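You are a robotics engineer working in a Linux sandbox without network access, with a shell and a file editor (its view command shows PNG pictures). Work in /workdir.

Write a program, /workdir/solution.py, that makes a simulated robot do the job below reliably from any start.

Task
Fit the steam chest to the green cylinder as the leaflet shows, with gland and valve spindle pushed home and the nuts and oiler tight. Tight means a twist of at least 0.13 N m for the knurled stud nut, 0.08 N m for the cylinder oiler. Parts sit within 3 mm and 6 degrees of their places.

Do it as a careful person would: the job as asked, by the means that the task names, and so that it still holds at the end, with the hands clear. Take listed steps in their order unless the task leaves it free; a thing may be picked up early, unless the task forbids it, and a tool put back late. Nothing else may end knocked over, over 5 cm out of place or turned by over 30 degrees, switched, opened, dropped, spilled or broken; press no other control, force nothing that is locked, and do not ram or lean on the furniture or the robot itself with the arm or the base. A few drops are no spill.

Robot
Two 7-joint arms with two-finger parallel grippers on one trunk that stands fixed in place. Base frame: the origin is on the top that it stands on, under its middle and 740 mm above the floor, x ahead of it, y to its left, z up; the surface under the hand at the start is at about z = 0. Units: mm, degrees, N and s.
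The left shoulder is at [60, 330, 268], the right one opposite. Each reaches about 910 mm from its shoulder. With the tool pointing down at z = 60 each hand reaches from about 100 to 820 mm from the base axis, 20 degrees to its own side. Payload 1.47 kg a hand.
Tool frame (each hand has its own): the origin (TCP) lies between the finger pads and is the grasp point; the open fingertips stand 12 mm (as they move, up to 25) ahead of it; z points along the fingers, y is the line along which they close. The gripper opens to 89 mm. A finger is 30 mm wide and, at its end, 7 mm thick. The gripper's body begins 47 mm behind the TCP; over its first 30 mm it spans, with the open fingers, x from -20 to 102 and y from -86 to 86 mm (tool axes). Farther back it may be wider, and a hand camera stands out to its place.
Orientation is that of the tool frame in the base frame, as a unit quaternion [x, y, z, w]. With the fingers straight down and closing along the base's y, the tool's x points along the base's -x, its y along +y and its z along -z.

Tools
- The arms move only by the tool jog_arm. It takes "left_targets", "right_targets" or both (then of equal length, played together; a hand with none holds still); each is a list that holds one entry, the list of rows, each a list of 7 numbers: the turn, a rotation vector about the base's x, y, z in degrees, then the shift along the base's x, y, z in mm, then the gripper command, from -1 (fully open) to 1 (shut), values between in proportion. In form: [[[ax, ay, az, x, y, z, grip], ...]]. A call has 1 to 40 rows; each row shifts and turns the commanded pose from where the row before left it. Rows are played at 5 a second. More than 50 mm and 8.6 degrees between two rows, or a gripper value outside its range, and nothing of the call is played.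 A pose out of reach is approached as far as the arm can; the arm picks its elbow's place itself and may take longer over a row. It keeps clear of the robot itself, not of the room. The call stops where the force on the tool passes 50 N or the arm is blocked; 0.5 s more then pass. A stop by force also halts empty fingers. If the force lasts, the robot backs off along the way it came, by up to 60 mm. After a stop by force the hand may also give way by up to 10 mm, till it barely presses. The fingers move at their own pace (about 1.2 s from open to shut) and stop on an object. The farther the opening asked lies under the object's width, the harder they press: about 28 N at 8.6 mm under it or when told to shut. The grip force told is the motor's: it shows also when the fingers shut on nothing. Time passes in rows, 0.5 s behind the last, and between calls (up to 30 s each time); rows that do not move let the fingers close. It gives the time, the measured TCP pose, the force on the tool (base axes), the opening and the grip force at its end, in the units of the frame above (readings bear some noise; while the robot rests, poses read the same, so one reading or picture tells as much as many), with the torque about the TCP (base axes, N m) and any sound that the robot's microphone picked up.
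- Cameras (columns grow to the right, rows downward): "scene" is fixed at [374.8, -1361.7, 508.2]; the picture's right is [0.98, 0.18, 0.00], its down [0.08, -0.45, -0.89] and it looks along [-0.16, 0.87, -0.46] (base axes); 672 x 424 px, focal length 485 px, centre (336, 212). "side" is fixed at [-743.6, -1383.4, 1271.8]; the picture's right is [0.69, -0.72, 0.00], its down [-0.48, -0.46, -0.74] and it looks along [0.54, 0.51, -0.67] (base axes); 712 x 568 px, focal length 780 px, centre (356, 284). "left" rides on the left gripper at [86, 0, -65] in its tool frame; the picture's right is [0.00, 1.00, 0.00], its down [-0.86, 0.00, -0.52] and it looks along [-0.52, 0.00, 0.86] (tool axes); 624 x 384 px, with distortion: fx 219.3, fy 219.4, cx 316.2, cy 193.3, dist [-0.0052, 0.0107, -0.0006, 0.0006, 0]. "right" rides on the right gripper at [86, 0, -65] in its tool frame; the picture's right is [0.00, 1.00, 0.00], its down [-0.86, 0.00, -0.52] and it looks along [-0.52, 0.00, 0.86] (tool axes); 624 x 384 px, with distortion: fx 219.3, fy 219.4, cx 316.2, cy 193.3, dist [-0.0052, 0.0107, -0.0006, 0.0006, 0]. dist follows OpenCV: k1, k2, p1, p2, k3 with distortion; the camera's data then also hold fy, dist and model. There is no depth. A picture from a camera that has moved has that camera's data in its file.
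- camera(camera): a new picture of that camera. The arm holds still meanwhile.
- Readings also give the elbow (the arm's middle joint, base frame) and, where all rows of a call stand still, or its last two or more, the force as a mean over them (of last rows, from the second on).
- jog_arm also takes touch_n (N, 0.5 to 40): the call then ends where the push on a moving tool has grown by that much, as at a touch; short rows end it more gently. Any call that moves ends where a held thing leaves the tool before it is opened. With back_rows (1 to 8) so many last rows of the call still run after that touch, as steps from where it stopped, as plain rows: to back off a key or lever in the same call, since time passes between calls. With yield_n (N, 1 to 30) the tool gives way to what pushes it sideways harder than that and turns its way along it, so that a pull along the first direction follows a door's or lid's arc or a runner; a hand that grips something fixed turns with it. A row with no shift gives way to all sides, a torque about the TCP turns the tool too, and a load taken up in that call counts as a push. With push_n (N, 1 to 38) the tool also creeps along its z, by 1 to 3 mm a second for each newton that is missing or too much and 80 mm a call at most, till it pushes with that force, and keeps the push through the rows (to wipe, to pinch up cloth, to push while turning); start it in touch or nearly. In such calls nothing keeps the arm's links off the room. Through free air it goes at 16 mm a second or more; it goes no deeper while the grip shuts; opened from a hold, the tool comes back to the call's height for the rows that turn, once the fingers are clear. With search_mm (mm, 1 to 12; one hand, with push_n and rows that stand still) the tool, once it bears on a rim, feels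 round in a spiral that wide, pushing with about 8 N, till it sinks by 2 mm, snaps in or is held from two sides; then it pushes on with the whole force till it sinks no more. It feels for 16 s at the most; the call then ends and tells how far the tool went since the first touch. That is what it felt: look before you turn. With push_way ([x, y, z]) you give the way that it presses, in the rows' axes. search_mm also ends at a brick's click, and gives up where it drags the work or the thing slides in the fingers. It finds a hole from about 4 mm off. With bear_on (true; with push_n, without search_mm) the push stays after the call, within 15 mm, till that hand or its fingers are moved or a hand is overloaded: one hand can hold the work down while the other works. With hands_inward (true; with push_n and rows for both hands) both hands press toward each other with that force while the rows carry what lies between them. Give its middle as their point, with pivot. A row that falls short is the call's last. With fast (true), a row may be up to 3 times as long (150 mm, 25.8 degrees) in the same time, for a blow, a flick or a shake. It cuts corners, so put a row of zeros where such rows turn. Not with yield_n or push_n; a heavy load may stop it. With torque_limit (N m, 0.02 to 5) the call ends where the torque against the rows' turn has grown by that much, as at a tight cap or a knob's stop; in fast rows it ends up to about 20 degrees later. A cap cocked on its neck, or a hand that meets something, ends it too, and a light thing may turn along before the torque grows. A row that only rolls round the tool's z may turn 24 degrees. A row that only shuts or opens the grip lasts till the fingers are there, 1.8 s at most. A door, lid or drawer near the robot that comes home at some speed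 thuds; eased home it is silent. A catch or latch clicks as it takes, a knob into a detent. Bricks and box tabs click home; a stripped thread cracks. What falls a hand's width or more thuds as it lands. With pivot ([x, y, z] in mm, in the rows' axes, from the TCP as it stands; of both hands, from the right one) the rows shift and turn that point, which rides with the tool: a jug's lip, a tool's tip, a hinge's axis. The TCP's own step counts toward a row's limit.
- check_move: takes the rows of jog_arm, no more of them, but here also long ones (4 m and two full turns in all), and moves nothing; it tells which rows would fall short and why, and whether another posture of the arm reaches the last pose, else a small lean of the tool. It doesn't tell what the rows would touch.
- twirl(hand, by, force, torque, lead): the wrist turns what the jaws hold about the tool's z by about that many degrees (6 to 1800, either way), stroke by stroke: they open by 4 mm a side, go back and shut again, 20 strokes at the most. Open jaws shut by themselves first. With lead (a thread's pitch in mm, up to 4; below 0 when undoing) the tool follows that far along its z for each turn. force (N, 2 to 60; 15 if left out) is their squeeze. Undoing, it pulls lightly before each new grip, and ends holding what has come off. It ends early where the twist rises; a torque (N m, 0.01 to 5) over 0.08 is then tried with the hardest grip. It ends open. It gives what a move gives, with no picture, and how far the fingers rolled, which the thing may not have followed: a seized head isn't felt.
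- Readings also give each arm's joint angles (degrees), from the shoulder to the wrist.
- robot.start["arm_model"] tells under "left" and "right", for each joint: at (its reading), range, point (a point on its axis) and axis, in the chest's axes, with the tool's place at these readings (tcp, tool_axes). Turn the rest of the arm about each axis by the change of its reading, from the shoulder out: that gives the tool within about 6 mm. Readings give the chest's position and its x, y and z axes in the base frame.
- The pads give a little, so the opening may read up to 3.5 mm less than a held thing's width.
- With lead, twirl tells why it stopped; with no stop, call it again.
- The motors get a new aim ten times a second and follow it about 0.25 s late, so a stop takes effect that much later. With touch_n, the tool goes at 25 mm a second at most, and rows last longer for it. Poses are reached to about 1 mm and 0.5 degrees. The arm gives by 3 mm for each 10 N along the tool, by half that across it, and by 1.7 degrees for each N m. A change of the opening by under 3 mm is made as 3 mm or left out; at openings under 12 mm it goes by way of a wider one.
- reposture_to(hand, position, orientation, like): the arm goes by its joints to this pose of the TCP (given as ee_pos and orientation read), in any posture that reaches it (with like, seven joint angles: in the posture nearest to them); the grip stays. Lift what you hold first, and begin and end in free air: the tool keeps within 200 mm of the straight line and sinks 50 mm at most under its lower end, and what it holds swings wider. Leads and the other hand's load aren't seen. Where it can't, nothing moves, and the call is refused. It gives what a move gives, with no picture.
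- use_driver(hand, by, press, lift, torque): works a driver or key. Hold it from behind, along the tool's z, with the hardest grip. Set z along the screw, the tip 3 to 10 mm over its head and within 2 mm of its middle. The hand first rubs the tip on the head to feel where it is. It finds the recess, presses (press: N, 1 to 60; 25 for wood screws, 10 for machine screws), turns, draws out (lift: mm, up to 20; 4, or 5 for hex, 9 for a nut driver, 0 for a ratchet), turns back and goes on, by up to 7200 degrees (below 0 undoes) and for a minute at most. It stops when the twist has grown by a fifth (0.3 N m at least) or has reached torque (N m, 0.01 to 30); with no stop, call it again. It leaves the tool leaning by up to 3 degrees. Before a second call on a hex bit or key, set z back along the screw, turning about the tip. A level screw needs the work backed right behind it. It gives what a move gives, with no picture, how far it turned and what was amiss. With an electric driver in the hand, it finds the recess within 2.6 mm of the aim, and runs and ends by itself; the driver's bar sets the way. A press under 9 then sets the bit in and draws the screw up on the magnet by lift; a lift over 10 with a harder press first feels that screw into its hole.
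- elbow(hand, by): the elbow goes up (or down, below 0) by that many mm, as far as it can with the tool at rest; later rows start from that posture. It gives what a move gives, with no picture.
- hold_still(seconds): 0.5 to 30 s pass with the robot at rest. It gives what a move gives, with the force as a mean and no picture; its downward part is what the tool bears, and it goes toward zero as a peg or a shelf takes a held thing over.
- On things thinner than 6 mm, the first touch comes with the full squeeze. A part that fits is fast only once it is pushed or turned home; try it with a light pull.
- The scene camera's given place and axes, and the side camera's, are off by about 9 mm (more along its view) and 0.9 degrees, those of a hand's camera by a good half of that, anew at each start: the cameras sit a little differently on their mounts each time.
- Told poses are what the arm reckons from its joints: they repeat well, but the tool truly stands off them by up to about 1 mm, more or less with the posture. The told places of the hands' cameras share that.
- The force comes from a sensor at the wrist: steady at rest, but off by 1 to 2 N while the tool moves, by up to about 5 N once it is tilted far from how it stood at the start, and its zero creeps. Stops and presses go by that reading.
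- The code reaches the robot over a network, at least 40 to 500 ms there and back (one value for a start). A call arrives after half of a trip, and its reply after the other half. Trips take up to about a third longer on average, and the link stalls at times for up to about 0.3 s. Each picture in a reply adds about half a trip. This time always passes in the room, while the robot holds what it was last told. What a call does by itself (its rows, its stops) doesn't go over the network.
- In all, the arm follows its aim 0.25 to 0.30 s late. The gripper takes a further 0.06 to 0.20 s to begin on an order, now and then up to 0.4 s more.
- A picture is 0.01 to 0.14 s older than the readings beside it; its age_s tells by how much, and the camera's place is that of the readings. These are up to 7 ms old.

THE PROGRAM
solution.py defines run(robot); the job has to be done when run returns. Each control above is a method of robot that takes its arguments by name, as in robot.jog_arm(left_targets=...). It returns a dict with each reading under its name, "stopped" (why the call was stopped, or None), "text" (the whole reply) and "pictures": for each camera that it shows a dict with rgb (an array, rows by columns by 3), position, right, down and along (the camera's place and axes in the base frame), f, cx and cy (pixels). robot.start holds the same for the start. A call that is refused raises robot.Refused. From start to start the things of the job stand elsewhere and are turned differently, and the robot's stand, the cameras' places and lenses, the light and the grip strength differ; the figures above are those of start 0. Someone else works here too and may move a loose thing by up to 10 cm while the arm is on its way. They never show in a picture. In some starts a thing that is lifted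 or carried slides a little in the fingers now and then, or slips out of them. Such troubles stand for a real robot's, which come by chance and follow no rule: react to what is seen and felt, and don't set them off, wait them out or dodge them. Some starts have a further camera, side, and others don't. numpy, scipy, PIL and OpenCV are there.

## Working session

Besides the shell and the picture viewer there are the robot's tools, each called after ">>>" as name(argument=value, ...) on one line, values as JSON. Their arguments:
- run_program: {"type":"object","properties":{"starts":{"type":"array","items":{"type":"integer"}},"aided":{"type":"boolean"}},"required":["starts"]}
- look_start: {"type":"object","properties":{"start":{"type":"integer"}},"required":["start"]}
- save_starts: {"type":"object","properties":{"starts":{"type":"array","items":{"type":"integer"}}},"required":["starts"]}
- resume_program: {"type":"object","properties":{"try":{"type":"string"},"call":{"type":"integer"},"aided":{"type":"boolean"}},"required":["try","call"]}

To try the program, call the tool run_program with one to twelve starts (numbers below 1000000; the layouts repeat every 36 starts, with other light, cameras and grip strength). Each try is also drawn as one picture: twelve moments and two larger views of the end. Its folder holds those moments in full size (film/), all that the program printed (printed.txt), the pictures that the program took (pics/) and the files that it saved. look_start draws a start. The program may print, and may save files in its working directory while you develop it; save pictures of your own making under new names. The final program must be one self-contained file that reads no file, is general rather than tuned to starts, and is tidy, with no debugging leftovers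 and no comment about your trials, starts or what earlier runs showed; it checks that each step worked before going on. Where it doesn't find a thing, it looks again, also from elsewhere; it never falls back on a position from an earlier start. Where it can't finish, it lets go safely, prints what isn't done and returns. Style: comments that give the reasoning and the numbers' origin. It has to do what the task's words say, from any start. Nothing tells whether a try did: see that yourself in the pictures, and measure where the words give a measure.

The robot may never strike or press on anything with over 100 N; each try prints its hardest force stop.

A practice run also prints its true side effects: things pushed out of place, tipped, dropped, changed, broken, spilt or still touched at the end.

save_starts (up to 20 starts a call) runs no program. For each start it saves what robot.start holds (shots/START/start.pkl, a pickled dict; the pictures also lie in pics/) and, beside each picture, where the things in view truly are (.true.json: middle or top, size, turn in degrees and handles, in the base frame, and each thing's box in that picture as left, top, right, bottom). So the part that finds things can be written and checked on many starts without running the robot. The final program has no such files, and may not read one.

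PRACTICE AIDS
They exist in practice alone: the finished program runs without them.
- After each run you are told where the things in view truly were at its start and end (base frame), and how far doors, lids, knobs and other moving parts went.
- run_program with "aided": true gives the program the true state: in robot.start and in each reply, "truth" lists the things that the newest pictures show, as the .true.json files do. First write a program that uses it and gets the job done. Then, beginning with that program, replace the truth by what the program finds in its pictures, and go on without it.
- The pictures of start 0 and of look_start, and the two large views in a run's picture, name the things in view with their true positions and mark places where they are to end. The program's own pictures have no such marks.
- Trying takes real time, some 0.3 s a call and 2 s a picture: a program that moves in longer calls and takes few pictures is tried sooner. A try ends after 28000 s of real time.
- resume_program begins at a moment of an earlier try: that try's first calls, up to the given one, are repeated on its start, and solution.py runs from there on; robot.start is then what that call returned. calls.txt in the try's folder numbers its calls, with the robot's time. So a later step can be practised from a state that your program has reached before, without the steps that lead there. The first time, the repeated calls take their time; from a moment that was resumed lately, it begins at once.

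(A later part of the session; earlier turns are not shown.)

>>> run_program(starts=[13,8], aided=true)

```text
start 13: the program ran to its end; ended at 252 s after 70 calls; force stops 0; side effects: none; picture: runs/039_start13/film.png
truly, at the start (base frame, mm): copper gasket middle [328.0, 263.0, 21.0], turned -119.0 degrees; steam chest middle [236.0, 51.0, 13.0], turned 16.0 degrees; slide valve middle [146.0, -32.0, 11.0], turned 61.0 degrees; brass gland middle [197.0, -180.0, 10.0], turned 177.0 degrees; valve spindle middle [201.0, -365.0, 25.0], turned -118.0 degrees; copper gasket middle [411.0, 215.0, 21.0], turned -119.0 degrees; chest cover middle [386.0, 75.0, 13.0], turned 97.0 degrees; cylinder oiler middle [353.0, -352.0, 12.0], turned 4.0 degrees; knurled stud nut middle [404.0, -109.0, 6.0], turned -80.0 degrees; knurled stud nut middle [520.0, -329.0, 6.0], turned 49.0 degrees; knurled stud nut middle [194.0, -81.0, 6.0], turned 43.0 degrees; knurled stud nut middle [180.0, -277.0, 6.0], turned -164.0 degrees; leaflet middle [597.0, -5.0, 133.0], turned -92.0 degrees; gasket rack middle [370.0, 239.0, 10.0], turned -119.0 degrees; green cylinder middle [296.0, -104.0, 65.0], turned -90.0 degrees; spindle rest middle [199.0, -367.0, 14.0], turned -118.0 degrees
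truly, at the end (base frame, mm): copper gasket middle [328.0, 263.0, 21.0], turned -119.0 degrees; steam chest middle [236.0, 51.0, 13.0], turned 16.0 degrees; slide valve middle [146.0, -32.0, 11.0], turned 61.0 degrees; brass gland middle [197.0, -180.0, 10.0], turned 177.0 degrees; valve spindle middle [201.0, -365.0, 25.0], turned -118.0 degrees; copper gasket middle [300.0, 135.0, 14.0], turned -91.0 degrees; chest cover middle [386.0, 75.0, 13.0], turned 97.0 degrees; cylinder oiler middle [353.0, -352.0, 12.0], turned 4.0 degrees; knurled stud nut middle [404.0, -109.0, 6.0], turned -80.0 degrees; knurled stud nut middle [520.0, -329.0, 6.0], turned 49.0 degrees; knurled stud nut middle [194.0, -81.0, 6.0], turned 43.0 degrees; knurled stud nut middle [180.0, -277.0, 6.0], turned -164.0 degrees; gasket rack middle [370.0, 239.0, 10.0], turned -119.0 degrees; green cylinder middle [296.0, -104.0, 65.0], turned -90.0 degrees; idler gear middle [131.0, -740.0, 19.0], turned -73.0 degrees; domed hub cap middle [381.0, 405.0, 12.0], turned -90.0 degrees
1 the first gasket : neither arm can get at the gasket 64
1 the first gasket : neither arm can get at the gasket 67
1 the first gasket : neither arm can get at the gasket 70
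FAIL 1 the first gasket Setback('neither arm can get at the gasket') 252

start 8: the program ran to its end; ended at 628 s after 256 calls; force stops 0; side effects: none; picture: runs/039_start8/film.png
truly, at the start (base frame, mm): copper gasket middle [275.0, 239.0, 21.0], turned -79.0 degrees; steam chest middle [409.0, 7.0, 13.0], turned 92.0 degrees; slide valve middle [198.0, 48.0, 11.0], turned -130.0 degrees; brass gland middle [111.0, -86.0, 10.0], turned -71.0 degrees; valve spindle middle [230.0, -211.0, 25.0], turned -79.0 degrees; copper gasket middle [369.0, 256.0, 21.0], turned -79.0 degrees; chest cover middle [91.0, 99.0, 13.0], turned -53.0 degrees; cylinder oiler middle [300.0, -160.0, 12.0], turned 133.0 degrees; knurled stud nut middle [376.0, -71.0, 6.0], turned -110.0 degrees; knurled stud nut middle [266.0, -304.0, 6.0], turned 134.0 degrees; knurled stud nut middle [201.0, -66.0, 6.0], turned -150.0 degrees; knurled stud nut middle [410.0, 145.0, 6.0], turned 152.0 degrees; leaflet middle [575.0, 84.0, 133.0], turned -88.0 degrees; gasket rack middle [322.0, 247.0, 10.0], turned -79.0 degrees; green cylinder middle [296.0, -4.0, 65.0], turned -90.0 degrees; spindle rest middle [230.0, -214.0, 14.0], turned -79.0 degrees
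truly, at the end (base frame, mm): copper gasket middle [296.0, 15.0, 79.0], turned 90.0 degrees; steam chest middle [297.0, 14.0, 112.0], turned -90.0 degrees; slide valve middle [295.0, 17.0, 89.0], turned 90.0 degrees; brass gland middle [111.0, -86.0, 10.0], turned -71.0 degrees; valve spindle middle [230.0, -211.0, 25.0], turned -79.0 degrees; copper gasket middle [369.0, 256.0, 21.0], turned -79.0 degrees; chest cover middle [91.0, 99.0, 13.0], turned -53.0 degrees; cylinder oiler middle [300.0, -160.0, 12.0], turned 133.0 degrees; knurled stud nut middle [376.0, -71.0, 6.0], turned -110.0 degrees; knurled stud nut middle [266.0, -304.0, 6.0], turned 134.0 degrees; knurled stud nut middle [201.0, -66.0, 6.0], turned -150.0 degrees; knurled stud nut middle [410.0, 145.0, 6.0], turned 152.0 degrees; idler gear middle [131.0, -640.0, 19.0], turned -73.0 degrees; steel spoke middle [256.0, 681.0, 22.0], turned 1.0 degrees; steel spoke middle [256.0, 642.0, 22.0], turned 0.0 degrees; steel spoke middle [256.0, 603.0, 22.0], turned -1.0 degrees
done 628 s; real 600 cpu 43
```

```bash
cd /workdir; grep -E "TRIAL|seated" runs/039_start8/log.txt | cut -c1-420; dev/L 039_start13 1 170 | sed 's/ T \[[^]]*\]//' | head -30
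```

```text
   # TRIAL gasket [-2.5  0.6 -0. ] [52.2, ('s', 43.1, [0.0, 0.0], [-3.1, 0.6, 0.9]), 38.3, ('s', 34.8, [-0.2, -0.2], [-6.7, 1.0, 4.0]), 34.8, ('s', 35.0, [-0.3, 0.4], [-5.0, -0.1, 2.3]), 34.9, ('s', 34.6, [-0.5, 0.9], [-4.2, 1.5, 4.3]), 34.3, ('s', 7.7, [-0.6, 0.8], [-0.2, -0.6, 0.1]), 13.0, ('s', 3.2, [-1.5, 0.8], [-2.3, 0.6, 4.3])]
   # TRIAL gasket [-0.5 -0.2 -0. ] [51.2, ('s', 34.8, [-0.1, -0.7], [-1.7, 4.4, 5.7]), 34.7, ('s', 25.5, [-0.4, -0.2], [-0.6, 0.2, 0.4]), 12.4]
   # TRIAL gasket [-1. -0. -0.] [10.6]
   # TRIAL gasket [-0.1  0.9  0. ] [35.2, ('s', 17.3, [-0.5, 0.9], [-0.6, -0.7, 0.5]), 11.2]
   # TRIAL gasket [0. 0. 0.] [35.0, ('s', 9.9, [-0.6, 0.6], [-1.3, 0.4, -0.3]), 5.2]
   # seated gasket [-0.21  0.44 -0.1 ] [-0.38 -0.06  0.05] 1.0
   # TRIAL valve [ 0.9 -0.  -0. ] [3.2, ('s', 3.2, [0.6, -0.1], [-0.4, -0.1, 2.0]), 3.2, ('s', 1.2, [0.9, 0.9], [-0.3, 0.0, 2.0]), 1.2]
   # TRIAL valve [ 0. -1. -0.] [1.2]
   # TRIAL valve [-1.3 -0.1  0. ] [3.0, ('s', 3.1, [-1.4, -0.1], [-0.1, 0.1, 2.4]), 3.1, ('s', 3.1, [-0.9, 0.7], [-0.3, 1.3, 4.2]), 3.1, ('s', 3.1, [-1.3, 0.9], [-0.2, -0.8, 2.6]), 3.1, ('s', 3.4, [-1.2, 0.1], [-0.3, 0.0, 2.3]), 3.4, ('s', 3.3, [-1.1, 0.4], [-0.3, 0.5, 2.3]), 3.3, ('s', 3.2, [-1.0, 0.6], [-0.5, -1.4, 5.0])]
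   # TRIAL valve [0.5 0.8 0. ] [3.2, ('s', 1.3, [0.7, 0.5], [2.5, -1.0, 2.1]), 1.3]
   # TRIAL valve [0. 0. 0.] [1.3]
   # seated valve [-0.55 -1.67 -0.59] [-1.44  0.09 -0.21] 0.98
   # TRIAL chest [-0.1  1.4  0. ] [49.3, ('s', 35.3, [1.1, 0.6], [0.2, 3.3, 0.5]), 34.1, ('s', 25.1, [0.9, 0.7], [-0.4, 0.9, 0.3]), 19.6, ('s', 19.5, [1.0, 0.9], [-2.5, 1.1, 1.6]), 19.5, ('s', 19.5, [0.7, 1.0], [0.4, 0.7, 2.7]), 19.6, ('s', 19.6, [0.9, 1.7], [-2.7, 0.1, 3.0]), 19.7, ('s', 19.8, [0.1, 1.5], [-0.6, 0.9, 2.8])]
   # TRIAL chest [0.3 1.6 0. ] [49.7, ('s', 40.7, [0.1, 0.5], [0.5, 3.3, 0.6]), 38.8, ('s', 32.6, [0.3, 0.5], [0.9, 6.0, 1.7]), 32.6, ('s', 32.5, [0.1, 0.4], [-0.3, 6.3, 3.3]), 32.6, ('s', 21.1, [0.3, 0.5], [0.2, 5.4, 1.2]), 19.8, ('s', 19.5, [0.7, 1.6], [0.6, 0.3, 2.9]), 19.5, ('s', 19.5, [1.0, 1.8], [-0.2, -2.6, 3.6])]
   # TRIAL chest [0.4 0.5 0. ] [46.0, ('s', 32.7, [-0.8, 0.3], [3.2, 0.2, 3.2]), 32.7, ('s', 32.7, [-0.7, 0.3], [1.4, 2.9, 2.1]), 32.7, ('s', 19.6, [0.3, 0.8], [0.1, -0.8, 5.4]), 19.7, ('s', 19.6, [-0.4, 0.3], [0.7, 0.5, 2.9]), 19.6, ('s', 19.6, [0.1, 0.6], [0.7, -0.1, 2.8]), 19.6, ('s', 19.7, [0.6, 1.3], [0.7, 0.0, 2.8])]
   # TRIAL chest [-0.   0.7  0. ] [19.7, ('s', 19.6, [0.2, 1.7], [0.2, -0.4, 3.1]), 19.7, ('s', 19.6, [0.2, 1.6], [0.4, 0.1, 3.1]), 19.8, ('s', 19.6, [0.3, 1.5], [0.0, 0.1, 1.0]), 19.6, ('s', 19.4, [0.6, 1.4], [-0.5, 0.0, 3.4]), 19.8, ('s', 19.6, [0.7, 1.7], [-0.3, -0.3, 3.4]), 19.6, ('s', 19.6, [0.3, 1.5], [0.1, -0.8, 2.9])]
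   # TRIAL chest [0. 0. 0.] [47.4, ('s', 24.4, [-0.2, 0.4], [0.1, 3.3, 1.6]), 22.6, ('s', 19.6, [0.2, 0.2], [0.5, 3.7, 3.2]), 19.6, ('s', 19.5, [0.2, 0.2], [0.4, 3.6, 2.9]), 19.5, ('s', 19.6, [-0.1, 0.2], [0.5, 3.9, 2.4]), 19.5, ('s', 19.6, [0.2, 0.1], [0.6, 3.4, 2.9]), 19.6, ('s', 19.7, [-0.2, 0.1], [0.8, 3.2, 0.9])]
   # seated chest [-0.7  -0.75 -1.62] [-0.23 -0.    0.12] 0.38
===== 1 the first gasket cpu 30 real 76
47 104s l 14 [ 409. 213.5 93.1 -119.2 -0.1 0.1] e [-0.1 -0. -0.1] F [-0.1,-0.2,0.1] w 66.0 J7 81.7 
48 camera left
50 136s l 3 [ 410.3 213.7 93.8 -119.3 20. -0.1] e [ 0.7 -0.5 0.8] F [0.0,0.3,0.0] w 72.0 J7 51.8 
51 camera left
52 167s l 1 [ 409.4 214.3 93.4 -119.3 20. -0.2] e [ 0. -0.2 0.4] F [-0.4,-0.2,0.0] w 72.0 J7 51.7 
53 171s l 14 {'touch_n': 6} [ 409.3 214.2 38.3 -119.3 20. -0.2] e [-0.1 -0.3 0.3] F [0.0,0.1,-0.1] w 72.0 J7 42.5 
54 172s l 1 [ 409.5 214.1 38.6 -119.3 20. -0.2] e [ 0.1 -0.3 0.5] F [0.4,0.0,0.2] w 58.0 J7 42.5 
55 174s l 3 [ 408.8 214.3 46.3 -119.3 20. -0.2] e [-0.6 -0.2 0.3] F [0.2,0.0,-0.7] w 58.0 J7 44.0 
56 175s l 3 [ 409.9 214.5 68.1 -119.3 20. -0.2] e [0.5 0. 0.1] F [0.0,-0.1,-0.9] w 58.0 J7 47.7 
58 177s l 5 [299.4 132.9 48.2 -90.3 19.9 0.1] e [-0.6 -0.9 0.2] F [-0.1,0.1,-1.1] w 58.0 J7 80.8 
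59 camera left
60 178s l 5 {'touch_n': 6} [299.8 132.9 44. -89.8 20. 0.1] e [ 0.2 -0.2 20.3] F [-0.1,-0.1,-1.1] w 58.0 J7 78.7 stopped in row 3: TOUCH
61 180s l 28 {'touch_n': 2} [300.1 132.5 40.2 -89.8 20. 0.1] e [ 0.5 -0.6 23.5] F [0.0,-0.1,-0.4] w 58.0 J7 76.3 stopped in row 6: TOUCH
62 182s l 1 [300.1 132.6 40.2 -89.8 20. 0.1] e [0. 0.1 0. ] F [-0.2,0.0,-0.1] w 70.0 J7 76.3 
63 183s l 3 [299.4 133.2 50. -89.8 20. 0.1] e [-0.7 0.7 -0.2] F [0.0,0.1,-0.2] w 70.0 J7 82.0 
64 184s l 3 [299.9 133.2 85.5 -89.8 20. 0.2] e [0.5 0. 0.5] F [0.1,-0.1,-0.1] w 70.0 J7 94.9 
 # SETBACK neither arm can get at the gasket
65 215s l 1 [299.8 133.1 85.1 -89.8 20. 0.1] e [-0.1 -0.1 -0.4] F [-0.4,-0.2,-0.2] w 82.0 J7 94.8 
66 217s l 3 [299.6 133.4 95.3 -89.8 20. 0.1] e [-0.3 0.2 -0.2] F [0.0,-0.3,0.1] w 82.0 J7 97.1 
67 218s l 3 [300.1 133.2 130.3 -89.8 20. 0.2] e [ 0.3 -0.1 -0.1] F [-0.1,0.2,-0.4] w 82.0 J7 102.4 
 # SETBACK neither arm can get at the gasket
68 249s l 1 [299.9 133.2 130. -89.8 20. 0.1] e [-0.2 0. -0.3] F [-0.1,0.2,-0.4] w 88.8 J7 102.4 
69 250s l 3 [299.9 133.6 140.5 -89.8 20. 0.1] e [-0.2 0.4 0.2] F [0.0,0.0,-0.1] w 88.8 J7 103.6 
70 252s l 3 [299.2 133.7 175.1 -89.8 20. 0.2] e [-0.9 0.4 -0.2] F [-0.3,-0.1,-0.1] w 88.8 J7 107.6 
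 # SETBACK neither arm can get at the gasket
Traceback (most recent call last):
 File "solution.py",line 1930,in run
 try: f(*args); break
 ~^^^^^^^
```

```bash
cd /workdir; ls; ls src dev; wc -l src/*.py; cat src/a_shapes.py
```

```text
dev
pics
runs
shots
solution.py
src
start0
dev:
L
aid.py
b.sh
base0.py
base1.py
handpic.py
lay.py
lib.py
m.png
m1.py
m2.py
m3.py
m4.py
m5.py
m6.py
m7.py
meas.py
mont.py
mp.py
n1.py
n2.py
n3.py
n4.py
pk2png.py
q1.py
q2.py
q3.py
q4.py
q5.py
q6.py
q7.py
q8.py
r1.py
r2.py
r3.py
r4.py
r5.py
r6.py
run.py
shim.py
t10.py
t11.py
t12.py
t13.py
t14.py
t15.py
t16.py
t17.py
t18.py
t19.py
t20.py
t21.py
t22.py
t24.py
t25.py
t26.py
t27.py
t28.py
t29.py
t30.py
t31.py
t32.py
t33.py
t34.py
t9.py
x1.py

src:
a_shapes.py
b_edges.py
c_find.py
d_motion.py
e_plan.py
f_job.py
g_steps.py
  397 src/a_shapes.py
  285 src/b_edges.py
  258 src/c_find.py
  268 src/d_motion.py
  109 src/e_plan.py
  346 src/f_job.py
  163 src/g_steps.py
 1826 total
"""Fit the steam chest to the green cylinder, as the leaflet shows.

Leaflet order: gasket, slide valve, chest (bore on the piston rod's side), gland, valve
spindle, second gasket, cover, four nuts, oiler.

Everything is found with the two hand cameras. Colour proposes where a part lies; its edges,
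matched to a model of the part, give its pose. Units are mm, degrees, N and N m.
"""
import collections
import functools
import heapq
import itertools

import cv2
import numpy as np
from scipy.ndimage import map_coordinates
from scipy.spatial import ConvexHull
from scipy.spatial.transform import Rotation

# ------------------------------------------------------------------------------------------
# Poses, as 4 x 4 matrices
# ------------------------------------------------------------------------------------------
X, Y, Z = np.eye(3)
inv = np.linalg.inv
norm = np.linalg.norm


def rigid(rotation, xyz):
    m = np.eye(4)
    m[:3, :3], m[:3, 3] = rotation, xyz
    return m


def turn(degrees):
    """The rotation matrix of a rotation vector."""
    return cv2.Rodrigues(np.radians(np.asarray(degrees, float)))[0]


def pose(xyz=(0, 0, 0), yaw=0, pitch=0, roll=0):
    return rigid(turn(yaw * Z) @ turn(pitch * Y) @ turn(roll * X), xyz)


def apply(m, points):
    return np.asarray(points, float) @ m[:3, :3].T + m[:3, 3]


def moved(m, shift=(0, 0, 0), degrees=(0, 0, 0)):
    """A pose shifted, and turned about its own origin, both in the base's axes."""
    return rigid(turn(degrees) @ m[:3, :3], m[:3, 3] + shift)


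def difference(a, b):
    """The shift and the rotation vector that take pose a to pose b."""
    rotation = Rotation.from_matrix(b[:3, :3] @ a[:3, :3].T)
    return b[:3, 3] - a[:3, 3], rotation.as_rotvec(degrees=True)


def angle_between(a, b):
    return np.degrees(np.arccos(np.clip(a @ b / (norm(a) * norm(b)), -1, 1)))


def heading(vector):
    return np.degrees(np.arctan2(vector[1], vector[0]))


def wrap(degrees):
    return (degrees + 180) % 360 - 180


def unit(vectors):
    return vectors / np.maximum(norm(vectors, axis=-1, keepdims=True), 1e-9)


# ------------------------------------------------------------------------------------------
# Shapes
# ------------------------------------------------------------------------------------------
class Shape:
    """A thing's geometry: convex solids (what it fills, hides and looks like, listed from
    the bottom up), sharp edges, and turned surfaces, whose outline depends on the viewer."""

    def __init__(self):
        self.solids = []                # (colour, corners, bounding planes)
        self.edges = np.zeros((0, 6))   # a point on an edge, and the edge's direction there
        self.turned = np.zeros((0, 8))  # a point on an axis, the axis, the radius, its slope
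        self.thickness = 0              # of a thin plate, whose edges have it on their left

    def solid(self, colour, corners):
        corners = np.array(corners, float)
        planes = np.unique(ConvexHull(corners).equations.round(5), axis=0)
        self.solids.append((colour, corners, planes))

    def box(self, colour, xs, ys, zs):
        self.solid(colour, list(itertools.product(xs, ys, zs)))

    def frame(self, colour, outer, inner, zs):
        """A plate with a window; outer and inner are half lengths and half widths."""
        for s in (-1, 1):
            self.box(colour, (-outer[0], outer[0]), (s * inner[1], s * outer[1]), zs)
            self.box(colour, (s * inner[0], s * outer[0]), (-inner[1], inner[1]), zs)

    @staticmethod
    def spokes(axis, count):
        a = 2 * np.pi * np.arange(count)[:, None] / count
        return np.cos(a) * Y + np.sin(a) * np.cross(axis, Y)

    def lathe(self, colour, origin, axis, profile, sides=12, outlined=True):
        """A turned solid about x or z; the profile lists (place along the axis, radius)."""
        for (s0, r0), (s1, r1) in zip(profile, profile[1:]):
            self.solid(colour, np.vstack([origin + s * axis + r * self.spokes(axis, sides)
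                                          for s, r in ((s0, r0), (s1, r1))]))
            if outlined:
                rows = [[*(origin + (s0 + (s1 - s0) * t) * axis), *axis, r0 + (r1 - r0) * t,
                         (r1 - r0) / (s1 - s0)] for t in self.stations(s1 - s0, 2.5)]
                self.turned = np.vstack([self.turned, rows])

    @staticmethod
    def stations(length, spacing):
        count = max(1, int(abs(length) / spacing))
        return (np.arange(count) + 0.5) / count

    def line(self, a, b, spacing=2.5):
        a, b = np.array(a, float), np.array(b, float)
        rows = [[*(a + (b - a) * t), *unit(b - a)] for t in self.stations(norm(b - a), spacing)]
        self.edges = np.vstack([self.edges, rows])

    def rectangle(self, centre, a, b, corner=1.0, spacing=4, sense=1):
        """A level outline of half sizes a and b, less its rounded corners. A hole's outline
        runs the other way round."""
        for out, way, length in ((a * X, Y, b), (b * Y, -X, a), (-a * X, -Y, b), (-b * Y, X, a)):
            half = sense * (length - corner) * way
            self.line(centre + out - half, centre + out + half, spacing)

    def circle(self, centre, axis, radius, count=12):
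        out = self.spokes(axis, count)
        self.edges = np.vstack([self.edges, np.c_[centre + radius * out, np.cross(axis, out)]])

    def corners(self):
        return np.vstack([corners for _, corners, _ in self.solids])

    def spans(self):
        """Each solid's rows in corners."""
        ends = np.cumsum([0] + [len(corners) for _, corners, _ in self.solids])
        return [slice(a, b) for a, b in zip(ends, ends[1:])]

    def middle(self):
        return (self.corners.min(0) + self.corners.max(0)) / 2

    def radius(self):
        return norm(self.corners - self.middle, axis=1).max()

    def skin(self):
        """Points along the solids' edges and diagonals, 4 mm apart (more on long ones)."""
        points = [self.corners]
        for _, corners, _ in self.solids:
            pairs = {pair for face in ConvexHull(corners).simplices
                     for pair in itertools.combinations(sorted(face), 2)}
            for a, b in (corners[list(pair)] for pair in pairs):
                t = self.stations(norm(b - a), max(4, norm(b - a) / 12))
                points.append(a + (b - a) * t[:, None])
        return np.unique(np.vstack(points).round(1), axis=0)

    def outline(self, eye):
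        """Points and directions of all edges, hidden or not, for a viewer at eye."""
        centre, axis = self.turned[:, :3], self.turned[:, 3:6]
        radius, slope = self.turned[:, 6:7], self.turned[:, 7:]
        along = ((eye - centre) * axis).sum(1, keepdims=True)
        across = eye - centre - along * axis
        # The line of sight grazes a cone where the cosine from the viewer's side is this.
        cosine = (radius + slope * along) / np.maximum(norm(across, axis=1, keepdims=True), 1e-6)
        grazed = np.abs(cosine[:, 0]) < 0.95
        sine = np.sqrt(np.maximum(1 - cosine ** 2, 0))
        rows = [self.edges.copy()]
        if self.thickness:
            # Where a thin wall faces the viewer, the plate ends at its lower edge.
            facing = ((eye - self.edges[:, :3]) * np.cross(self.edges[:, 3:], Z)).sum(1) > 0
            rows[0][facing, 2] -= self.thickness
        for s in (-1, 1):
            out = cosine * unit(across) + s * sine * np.cross(axis, unit(across))
            rows.append(np.c_[centre + radius * out, unit(axis + slope * out)][grazed])
        rows = np.vstack(rows)
        return rows[:, :3], rows[:, 3:]

    def hides(self, eye, points, grow):
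        """Which points lie behind the shape, seen from eye, with the shape grown by grow."""
        hidden = np.zeros(len(points), bool)
        for _, _, planes in self.solids:
            outside = planes[:, :3] @ eye + planes[:, 3] - grow
            rate = (points - eye) @ planes[:, :3].T
            rate[np.abs(rate) < 1e-9] = 1e-9
            crossing = -outside / rate
            enters = np.where(rate < 0, crossing, 0).max(1)
            leaves = np.where(rate > 0, crossing, 1).min(1)
            hidden |= np.maximum(enters, 0) < np.minimum(leaves, 1)
        return hidden


# The sizes below were measured in close pictures of the parts (where polished round ones look
# up to 1 mm thinner than they are). Each part's x is the way that the piston rod points once
# it is fitted, and its z is then up.
STUDS = [np.array([x, y, 0.0]) for x, y in ((40, 21.5), (-40, -21.5), (40, -21.5), (-40, 21.5))]
STUD_TOP = 130
PLATE = (48, 29)        # half length and half width of the gaskets, the chest and the cover
ORIGIN = np.zeros(3)
COLOURS = [None, "green", "steel", "brass", "copper", "bronze", "wood"]


def cylinder_shape():
    s = Shape()
    s.box("green", (-60, 60), (-50, 50), (0, 8))
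    s.lathe("green", 45 * Z, X, [(-52, 32), (52, 32)], outlined=False)
    for end in (-1, 1):
        s.lathe(None, 45 * Z, X, [(52 * end, 30), (57 * end, 30)], outlined=False)
    s.lathe("brass", 45 * Z, X, [(57, 8), (69, 8)], outlined=False)
    s.lathe("steel", 45 * Z, X, [(69, 4), (100, 4)])
    s.box("green", (-49, 49), (-30, 30), (45, 77))
    s.box("steel", (-49, 49), (-30, 30), (77, 78))
    s.rectangle((0, 0, 78), 49, 30, corner=4)
    for x, half in ((-11, 1.55), (0, 3.2), (11, 1.55)):      # the steam ports
        s.rectangle((x, 0, 78), half, 10, spacing=3)
    for stud in STUDS:
        s.lathe(None, stud, Z, [(78, 2.45), (STUD_TOP - 2, 2.5)], sides=8)
        s.circle(stud + STUD_TOP * Z, Z, 1.5)
    return s


def plate_edges(s, z):
    s.rectangle((0, 0, z), *PLATE, corner=5)
    for stud in STUDS:
        s.circle(stud + z * Z, -Z, 3.2, 12)


def gasket_shape():
    s = Shape()
    s.frame("copper", PLATE, (32, 15), (0, 2))
    plate_edges(s, 2)
    s.rectangle((0, 0, 2), 32.1, 15.15, sense=-1)
    s.thickness = 2
    return s


def valve_shape():
    s = Shape()
    s.box("bronze", (-15, 15), (-14, 14), (0, 11))
    for side in (-1, 1):
        s.box("bronze", (-15, 15), (4 * side, 14 * side), (11, 22))
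        s.line((-13, 14 * side, 22), (13, 14 * side, 22))
        s.line((-11, 4 * side, 22), (11, 4 * side, 22))
        s.line((15 * side, -13, 0), (15 * side, 13, 0))
        s.line((-13, 14 * side, 0), (13, 14 * side, 0))
        for end in (-15, 15):
            s.line((end, 7 * side, 22), (end, 13 * side, 22), 2)
            s.line((end, 14 * side, 2), (end, 14 * side, 20), 4)
    return s


def chest_shape():
    s = Shape()
    s.frame("green", PLATE, (32, 15), (0, 25))
    s.frame("steel", PLATE, (32, 15), (25, 26))
    plate_edges(s, 26)
    s.rectangle((0, 0, 26), 32, 15)
    return s


def gland_shape():
    """The origin is on the axis, at the shoulder between the spigot and the hexagon."""
    s = Shape()
    s.lathe("brass", ORIGIN, X, [(-12, 4.6), (-10, 5.6), (0, 5.6)])
    s.lathe("brass", ORIGIN, X, [(0, 11.5), (13.4, 11.5)], sides=6, outlined=False)
    corners = 11.5 * s.spokes(X, 6)
    for a, b in zip(corners, np.roll(corners, 1, 0)):
        s.line(a + X, a + 12.4 * X)
        s.line(a, b)
        s.line(a + 13.4 * X, b + 13.4 * X)
    s.circle(-12 * X, X, 4.6)
    s.circle(13.4 * X, X, 3.3)
    return s


def spindle_shape():
    """The origin is on the axis, where the rod meets the head."""
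    s = Shape()
    s.lathe("steel", ORIGIN, X, [(-103, 0.6), (-97, 2.6), (0, 2.6)], sides=8)
    s.lathe("steel", ORIGIN, X, [(0, 7.3), (24, 7.3)])
    for x in (0, 24):
        s.circle(x * X, X, 7.3, 24)
    s.circle(-103 * X, X, 0.6, 8)
    return s


def cover_shape():
    s = Shape()
    s.box("green", (-PLATE[0], PLATE[0]), (-PLATE[1], PLATE[1]), (0, 8))
    s.lathe("green", ORIGIN, Z, [(8, 10), (16, 10)], outlined=False)
    s.lathe("brass", ORIGIN, Z, [(16, 3), (25, 3)], sides=8)
    plate_edges(s, 8)
    return s


def nut_shape():
    s = Shape()
    s.lathe("brass", ORIGIN, Z, [(0, 8.8), (12, 8.8)], sides=16)
    s.circle(12 * Z, Z, 8.8, 32)
    s.circle(12 * Z, Z, 2.4, 12)
    return s


def oiler_shape():
    """The origin is at the end of the stem, which screws on to the cover's nipple."""
    s = Shape()
    s.lathe("brass", ORIGIN, Z, [(0, 6), (9.7, 6), (13.8, 11.8), (27, 11.8)])
    s.lathe("brass", ORIGIN, Z, [(27, 12.8), (31, 12.8), (34, 4)])
    s.lathe("brass", ORIGIN, Z, [(34, 2.5), (38, 2.5)], sides=8)
    for z, radius, count in ((0, 6, 16), (13.8, 11.8, 24), (31, 12.8, 24), (38, 2.5, 8)):
        s.circle(z * Z, Z, radius, count)
    return s


def rack_shape():
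    """One gasket's half of the wooden rack, in that gasket's frame."""
    s = Shape()
    s.box("wood", (-38, 38), (-48, 48), (-20, -12))
    for side in (-1, 1):
        s.box("wood", (21 * side, 31 * side), (-48, 48), (-12, 0))
    return s


def rest_shape():
    """The wooden rest, in the frame of the spindle that lies on it."""
    s = Shape()
    s.box("wood", (-93, 7), (-17.5, 17.5), (-25, -15))
    for x in (-78.5, -7.5):
        s.box("wood", (x - 3, x + 3), (-9, 9), (-15, 2))
    return s


def column_shape():
    """An arm's column, or the pole between the two. The hands come from ahead, so the room
    behind it is closed to them as well."""
    s = Shape()
    s.lathe(None, ORIGIN, Z, [(0, 52), (300, 52)], sides=16, outlined=False)
    s.box(None, (-250, 0), (-52, 52), (0, 300))
    return s


SHAPES = {"cylinder": cylinder_shape(), "gasket": gasket_shape(), "valve": valve_shape(),
          "chest": chest_shape(), "gland": gland_shape(), "spindle": spindle_shape(),
          "cover": cover_shape(), "nut": nut_shape(), "oiler": oiler_shape(),
          "rack": rack_shape(), "rest": rest_shape(), "column": column_shape()}

FULL_OPENING = 89


def tip_reach(opening):
    """How far the fingertips stand ahead of the TCP: they swing on 55 mm links, and are
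    12 mm ahead when fully open and 25 mm at the most."""
    return np.sqrt(55 ** 2 - (opening / 2 - 9) ** 2) - 30


@functools.lru_cache(maxsize=None)
def hand_shape(opening, whole=True):
    """The hand in its tool frame; unless whole, only what its own camera can see of it."""
    s = Shape()
    half, tip = opening / 2, tip_reach(opening)
    knuckle = (half + 55 - 0.14 * opening, -35 - 0.37 * opening)
    link = [(half, tip - 42), (half + 17, tip - 42), knuckle, (50, -95), (half / 2, -50)]
    for side in (-1, 1):
        s.box(None, (-15, 15), (side * half, side * (half + 7)), (tip - 42, tip))
        s.box(None, (-12, 12), (side * (half + 7), side * (half + 14)), (tip - 42, tip - 8))
        s.solid(None, [(x, side * y, z) for x in (-15, 15) for y, z in link])
    s.solid(None, [(side * x, y, z) for side in (-1, 1) for y in (-52, 52)
                   for x, z in ((21, -47), (30, -77), (40, -170))])
    if whole:
        s.box(None, (74, 108), (-24, 24), (-100, -60))      # the camera
        s.box(None, (-63, -35), (-20, 20), (-122, -82))     # a box opposite it
        s.lathe(None, ORIGIN, Z, [(-290, 55), (-170, 46)], sides=8, outlined=False)
    return s


class Thing:
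    def __init__(self, kind, at, shape=None):
        self.kind, self.pose = kind, at
        self.shape = shape or SHAPES[kind]
        self.seat = None        # once it is fitted: its place in the cylinder's frame
        self.score = 0.0        # how well it matched the picture in which it was found

    @property
    def centre(self):
        return apply(self.pose, self.shape.middle)

    def at(self, other_pose):
        return Thing(self.kind, other_pose, self.shape)
```

```bash
cd /workdir; cat src/b_edges.py
```

```text
# ------------------------------------------------------------------------------------------
# Pictures, and poses from their edges
# ------------------------------------------------------------------------------------------
def camera_pose(picture):
    axes = np.array([picture["right"], picture["down"], picture["along"]], float).T
    return rigid(Rotation.from_matrix(axes).as_matrix(), picture["position"])


def ramp(values, zero, one):
    return np.clip((values - zero) / (one - zero), 0, 1)


class View:
    """A picture from a hand's camera. The arm's current correction of the camera's mount is
    applied whenever the view is used, so earlier views gain from a later calibration."""

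    def __init__(self, picture, arm):
        self.arm, self.rgb = arm, picture["rgb"]
        self.told = camera_pose(picture)
        self.tool = self.told @ inv(arm.told_mount)
        self.hand = Thing("hand", self.tool, hand_shape(round(arm.width), False))
        self.focal = np.array([picture["f"], picture.get("fy", picture["f"])], float)
        self.middle = np.array([picture["cx"], picture["cy"]], float)
        self.distortion = np.array(picture.get("dist", np.zeros(5)), float)
        self.size = np.array(self.rgb.shape[1::-1])

    @property
    def camera(self):
        return self.told @ self.arm.mount_error

    def project(self, points):
        """Pixels of points that are given in the camera's frame."""
        depth = np.maximum(points[..., 2], 1.0)
        x, y = np.clip(points[..., 0] / depth, -3, 3), np.clip(points[..., 1] / depth, -3, 3)
        k1, k2, p1, p2, k3 = self.distortion[:5]
        r = np.minimum(x * x + y * y, 3.5)      # the lens model holds to the picture's corner
        radial = 1 + r * (k1 + r * (k2 + r * k3))
        return np.stack([x * radial + 2 * p1 * x * y + p2 * (r + 2 * x * x),
                         y * radial + 2 * p2 * x * y + p1 * (r + 2 * y * y)],
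                        -1) * self.focal + self.middle

    def pixels(self, points):
        return self.project(apply(inv(self.camera), points))

    def inside(self, pixels, border=3):
        return ((pixels >= border) & (pixels < self.size - 1 - border)).all(-1)

    def rays(self, pixels):
        (fx, fy), (cx, cy) = self.focal, self.middle
        flat = cv2.undistortPoints(np.array(pixels, float).reshape(-1, 1, 2), np.array(
            [[fx, 0, cx], [0, fy, cy], [0, 0, 1]]), self.distortion)[:, 0]
        return np.c_[flat, np.ones(len(flat))] @ self.camera[:3, :3].T

    def on_level(self, pixel, z):
        ray, eye = self.rays(pixel)[0], self.camera[:3, 3]
        return eye + ray * (z - eye[2]) / min(ray[2], -1e-3)

    def channels(self):
        """Brightness and two colour differences. Colour counts more, since shadows and
        highlights make edges in brightness that are no edges of a part."""
        r, g, b = cv2.split(cv2.GaussianBlur(self.rgb.astype(np.float32), (0, 0), 0.6))
        return [(r + g + b) / 3, 1.2 * (r - b), 2 * g - r - b]

    def grain(self):
        """Each pixel's edge as a complex number: twice the angle of its normal, and a size
        that levels off at 1 for a clear edge."""
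        smooth = [cv2.GaussianBlur(c, (0, 0), 0.8) for c in self.channels]
        slopes = [cv2.Sobel(c, -1, 1, 0) / 8 + 1j * cv2.Sobel(c, -1, 0, 1) / 8 for c in smooth]
        energy = sum(np.abs(s) ** 2 for s in slopes)
        return sum(s * s for s in slopes) / (energy + 4 * np.sqrt(energy) + 4)

    def colours(self):
        """How much each pixel looks like each material, from 0 to 1. Colours are taken as
        ratios, and against the blue mat's, which cancels the light and the camera's cast."""
        r, g, b = cv2.split(np.log(cv2.GaussianBlur(self.rgb.astype(np.float32), (0, 0), 0.7) + 4))
        features = np.dstack([r - b, 2 * g - r - b, (r + g + b) / 3])
        samples = features[::3, ::3].reshape(-1, 3)
        blue = samples[(samples[:, 0] < -0.12) & (samples[:, 1] < 0.2)]
        if len(blue) > 0.05 * len(samples):
            mat = np.median(blue, 0)
            for _ in range(3):
                mat = np.median(samples[norm((samples - mat) * (1, 1, 0.2), axis=1) < 0.15], 0)
            self.arm.mat_colour = mat
        warmth, greenness, light = np.moveaxis(features - self.arm.mat_colour, -1, 0)
        hue = greenness / np.maximum(warmth, 0.2)
        green = ramp(greenness - 0.6 * warmth, 0.06, 0.18)
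        warm = ramp(warmth, 0.3, 0.5) * (1 - green)
        brown = warm * ramp(hue, 0.32, 0.2) * ramp(hue, -0.16, -0.06)
        return {"mat": ramp(np.hypot(warmth, 1.5 * greenness), 0.2, 0.1),
                "green": green,
                "steel": ramp(warmth, 0.08, 0.17) * ramp(light, -0.25, 0.1) * (1 - warm - green),
                "brass": np.maximum(warm * ramp(hue, 0.14, 0.26),
                                    ramp(light, 0.6, 0.9) * ramp(warmth, 0.35, 0.55)),
                "copper": warm * ramp(hue, -0.02, -0.1),
                "bronze": brown * ramp(warmth, 0.5, 0.8),
                "wood": brown}

    def paint(self, thing, canvas, corner=(0, 0), ink=None):
        """Draw a thing on a canvas whose first pixel is the picture's pixel at corner: in the
        given ink, or else each solid in the number of its colour."""
        world = apply(thing.pose, thing.shape.corners)
        pixels = (16 * (self.pixels(world) - corner)).astype(np.int32)
        parts = [(world[rows, 2].max().round(), i) for i, rows in enumerate(thing.shape.spans)]
        for _, i in sorted(parts):
            number = COLOURS.index(thing.shape.solids[i][0]) + 1 if ink is None else ink
            cv2.fillConvexPoly(canvas, cv2.convexHull(pixels[thing.shape.spans[i]]), number,
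                               shift=4)

    def unhidden(self, others=()):
        """The pixels that neither the hand nor one of the other things covers."""
        canvas = np.zeros(self.rgb.shape[:2], np.uint8)
        self.paint(self.hand, canvas, ink=1)
        canvas = cv2.dilate(canvas, np.ones((13, 9)))   # so near, 1 mm of error is 4 pixels
        for thing in others:
            if apply(inv(self.camera), thing.centre)[2] > 0:
                self.paint(thing, canvas, ink=1)
        return canvas == 0

    def shows(self, points, others=()):
        """Which points are in the picture, and behind neither the hand nor another thing."""
        shows = self.inside(self.pixels(points))
        for other, grow in [(self.hand, 1.0)] + [(other, 0.3) for other in others]:
            back = inv(other.pose)
            shows &= ~other.shape.hides(apply(back, self.camera[:3, 3]), apply(back, points), grow)
        return shows

    def visible_edges(self, thing, others=()):
        """Points and directions, in the thing's frame, of those of its edges that show."""
        eye = apply(inv(thing.pose), self.camera[:3, 3])
        points, ways = thing.shape.outline(eye)
        shows = ~thing.shape.hides(eye, points, -0.3) & self.shows(
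            apply(thing.pose, points), [other for other in others if other is not thing])
        return points[shows], ways[shows]

    def sample(self, colour, points):
        """How much the picture looks like a colour at those of the points that lie in it."""
        pixels = self.pixels(points)
        column, row = pixels[self.inside(pixels)].round().astype(int).T
        return self.colours[colour][row, column]

    def pixels_and_normals(self, at, points, ways):
        pixels = self.pixels(apply(at, points))
        along = unit(self.pixels(apply(at, points + 0.1 * ways)) - pixels)
        return pixels, along[:, ::-1] * (1, -1)

    def edges_near(self, pixels, normals, reach):
        """The offset of the clearest edge within reach along each normal, or NaN."""
        step = 0.25
        offsets = np.arange(-reach - 0.5, reach + 0.6, step)
        probe = pixels[:, None] + offsets[:, None] * normals[:, None]
        values = np.stack([map_coordinates(c, (probe[..., 1], probe[..., 0]), order=3,
                                           mode="nearest", prefilter=False)
                           for c in self.channels], -1)
        slope, offsets = norm(values[:, 4:] - values[:, :-4], axis=2), offsets[2:-2]
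        before, here, after = slope[:, :-2], slope[:, 1:-1], slope[:, 2:]
        peaks = (here >= before) & (here > after) & (here > 4)
        best = (peaks * here * np.exp(-(offsets[1:-1] / reach) ** 2)).argmax(1)
        i = np.arange(len(pixels))
        a, b, c = before[i, best], here[i, best], after[i, best]
        summit = offsets[best + 1] + step * 0.5 * (a - c) / np.minimum(a - 2 * b + c, -1e-6)
        return np.where(peaks[i, best], summit, np.nan)

    def support(self, thing, others=()):
        """The share of a thing's visible edges that the picture bears out within a pixel."""
        points, ways = self.visible_edges(thing, others)
        if len(points) < 8:
            return 0.0
        pixels, normals = self.pixels_and_normals(thing.pose, points, ways)
        column, row = pixels.round().astype(int).T
        aligned = (self.grain[row, column] * (normals @ (1, -1j)) ** 2).real > 0.15
        return float(np.mean(aligned & (np.abs(self.edges_near(pixels, normals, 2)) < 1)))

    def scan(self, thing, shifts, turns, others=()):
        """Try every shift with every turn (about the thing's middle, in the base's axes) and
        move the thing to where its edges lie best on the picture's. Returns that score."""
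        points, ways = self.visible_edges(thing, others)
        if len(points) < 8:
            return 0.0
        keep = np.linspace(0, len(points) - 1, min(len(points), 160)).astype(int)
        points, ways, shifts = points[keep], ways[keep], np.array(shifts, float)
        to_camera, centre, best = inv(self.camera), thing.centre, (-np.inf, None)
        for degrees in turns:
            at = rigid(turn(degrees), centre) @ pose(-centre) @ thing.pose
            normals = self.pixels_and_normals(at, points, ways)[1]
            pixels = self.project(apply(to_camera @ at, points)
                                  + (shifts @ to_camera[:3, :3].T)[:, None])
            column, row = np.moveaxis(np.clip(pixels + 0.5, 0, self.size - 1).astype(int), -1, 0)
            scores = (self.grain[row, column] * (normals @ (1, -1j)) ** 2).real.mean(1)
            if scores.max() > best[0]:
                best = scores.max(), moved(at, shifts[scores.argmax()])
        thing.pose = best[1]
        return float(best[0])


def lattice(*axes):
    """All sums of multiples of some directions; each is given as (direction, range, step)."""
    lines = [np.arange(-reach, reach + step / 2, step)[:, None] * way for way, reach, step in axes]
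    return np.array([sum(parts) for parts in itertools.product(*lines)])


def fit_edges(views, spreads, others=(), reaches=(3, 2, 1.5), mount_spread=None):
    """Move things until their edges lie on the pictures' edges.

    spreads gives for each thing how far it is expected to be off: three shifts and three
    turns in its own axes, or a matrix whose columns are such motions. A fitted part moves
    with the cylinder as well. With mount_spread the camera's mount is corrected too."""
    things = list(spreads)
    starts = [thing.pose for thing in things]
    motions = [np.diag(s) if np.ndim(s) == 1 else np.array(s) for s in spreads.values()]
    arm = views[0].arm
    if mount_spread is not None:
        starts.append(arm.mount_error)
        motions.append(np.diag(mount_spread))
    ends = np.cumsum([m.shape[1] for m in motions])
    everything = things + [o for o in others if o not in spreads]

    def place(x):
        steps = [motion @ part for motion, part in zip(motions, np.split(x, ends[:-1]))]
        poses = [start @ rigid(turn(step[3:]), step[:3]) for start, step in zip(starts, steps)]
        carried = np.eye(4)
        for thing, start, at in zip(things, starts, poses):
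            if thing.kind == "cylinder":
                carried = at @ inv(start)
            thing.pose = at if thing.seat is None else carried @ at
        if mount_spread is not None:
            arm.mount_error = poses[-1]

    def misses(x, matches):
        place(x)
        return np.concatenate([((view.pixels(apply(thing.pose, points)) - found) * normals).sum(1)
                               for view, thing, points, found, normals in matches])

    x = np.zeros(ends[-1])
    for reach in reaches:
        matches = []
        for view, thing in itertools.product(views, things):
            points, ways = view.visible_edges(thing, everything)
            pixels, normals = view.pixels_and_normals(thing.pose, points, ways)
            offsets = view.edges_near(pixels, normals, reach)
            ok = np.isfinite(offsets)
            matches.append((view, thing, points[ok],
                            pixels[ok] + offsets[ok, None] * normals[ok], normals[ok]))
        miss = misses(x, matches)
        slopes = np.array([(misses(x + 0.01 * e, matches) - miss) / 0.01
                           for e in np.eye(len(x))]).T
        step = np.zeros(len(x))
        for scale in reach * np.array([0.6, 0.4, 0.3, 0.25, 0.25, 0.25]):
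            # Neighbouring points share their errors, so each counts as if good to 0.7 pixels.
            weights = 1 / (1 + ((miss + slopes @ step) / scale) ** 2) / 0.7 ** 2
            step = -np.linalg.solve(slopes.T * weights @ slopes + np.eye(len(x)),
                                    slopes.T @ (weights * miss) + x)
        x += step
        place(x)


def calibrate(views, anchor):
    """Correct the camera's mount from views of one thing that lies level on the bench, taken
    with the wrist turned different ways. Returns how well the views then agree with it."""
    arm, rows, seen = views[0].arm, [], []
    guess = anchor.pose
    for view in views:
        copy = anchor.at(guess)
        # The mount is off by up to 15 mm, and so was the camera that found the thing.
        view.scan(copy, lattice((X, 28, 2), (Y, 28, 2), (Z, 16, 4)), lattice((Z, 4, 4)))
        fit_edges([view], {copy: [3, 3, 3, 1, 1, 3]}, reaches=(4, 3, 2, 1.5))
        if view.support(copy) > 0.5:
            # It seems to lie off its true place by the mount's shift, turned with the camera.
            rows.append(np.c_[np.eye(3)[:, :2], -view.camera[:3, :3]])
            seen.append((view, copy))
    if len(seen) < 3:
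        return 0.0
    seeming = np.concatenate([copy.centre - anchor.centre * Z for _, copy in seen])
    x = np.linalg.lstsq(np.vstack(rows), seeming, rcond=0.02)[0]
    arm.mount_error = arm.mount_error @ pose(x[2:])
    anchor.pose = moved(anchor.pose, (*(x[:2] - anchor.centre[:2]), 0),
                        difference(anchor.pose, seen[0][1].pose)[1] * Z)
    views = [view for view, _ in seen]
    fit_edges(views, {anchor: [3, 3, 0, 0, 0, 2]}, reaches=(5, 4, 3, 2, 1.5, 1.5),
              mount_spread=[5, 5, 5, 1, 1, 1])
    return min(view.support(anchor) for view in views)
```

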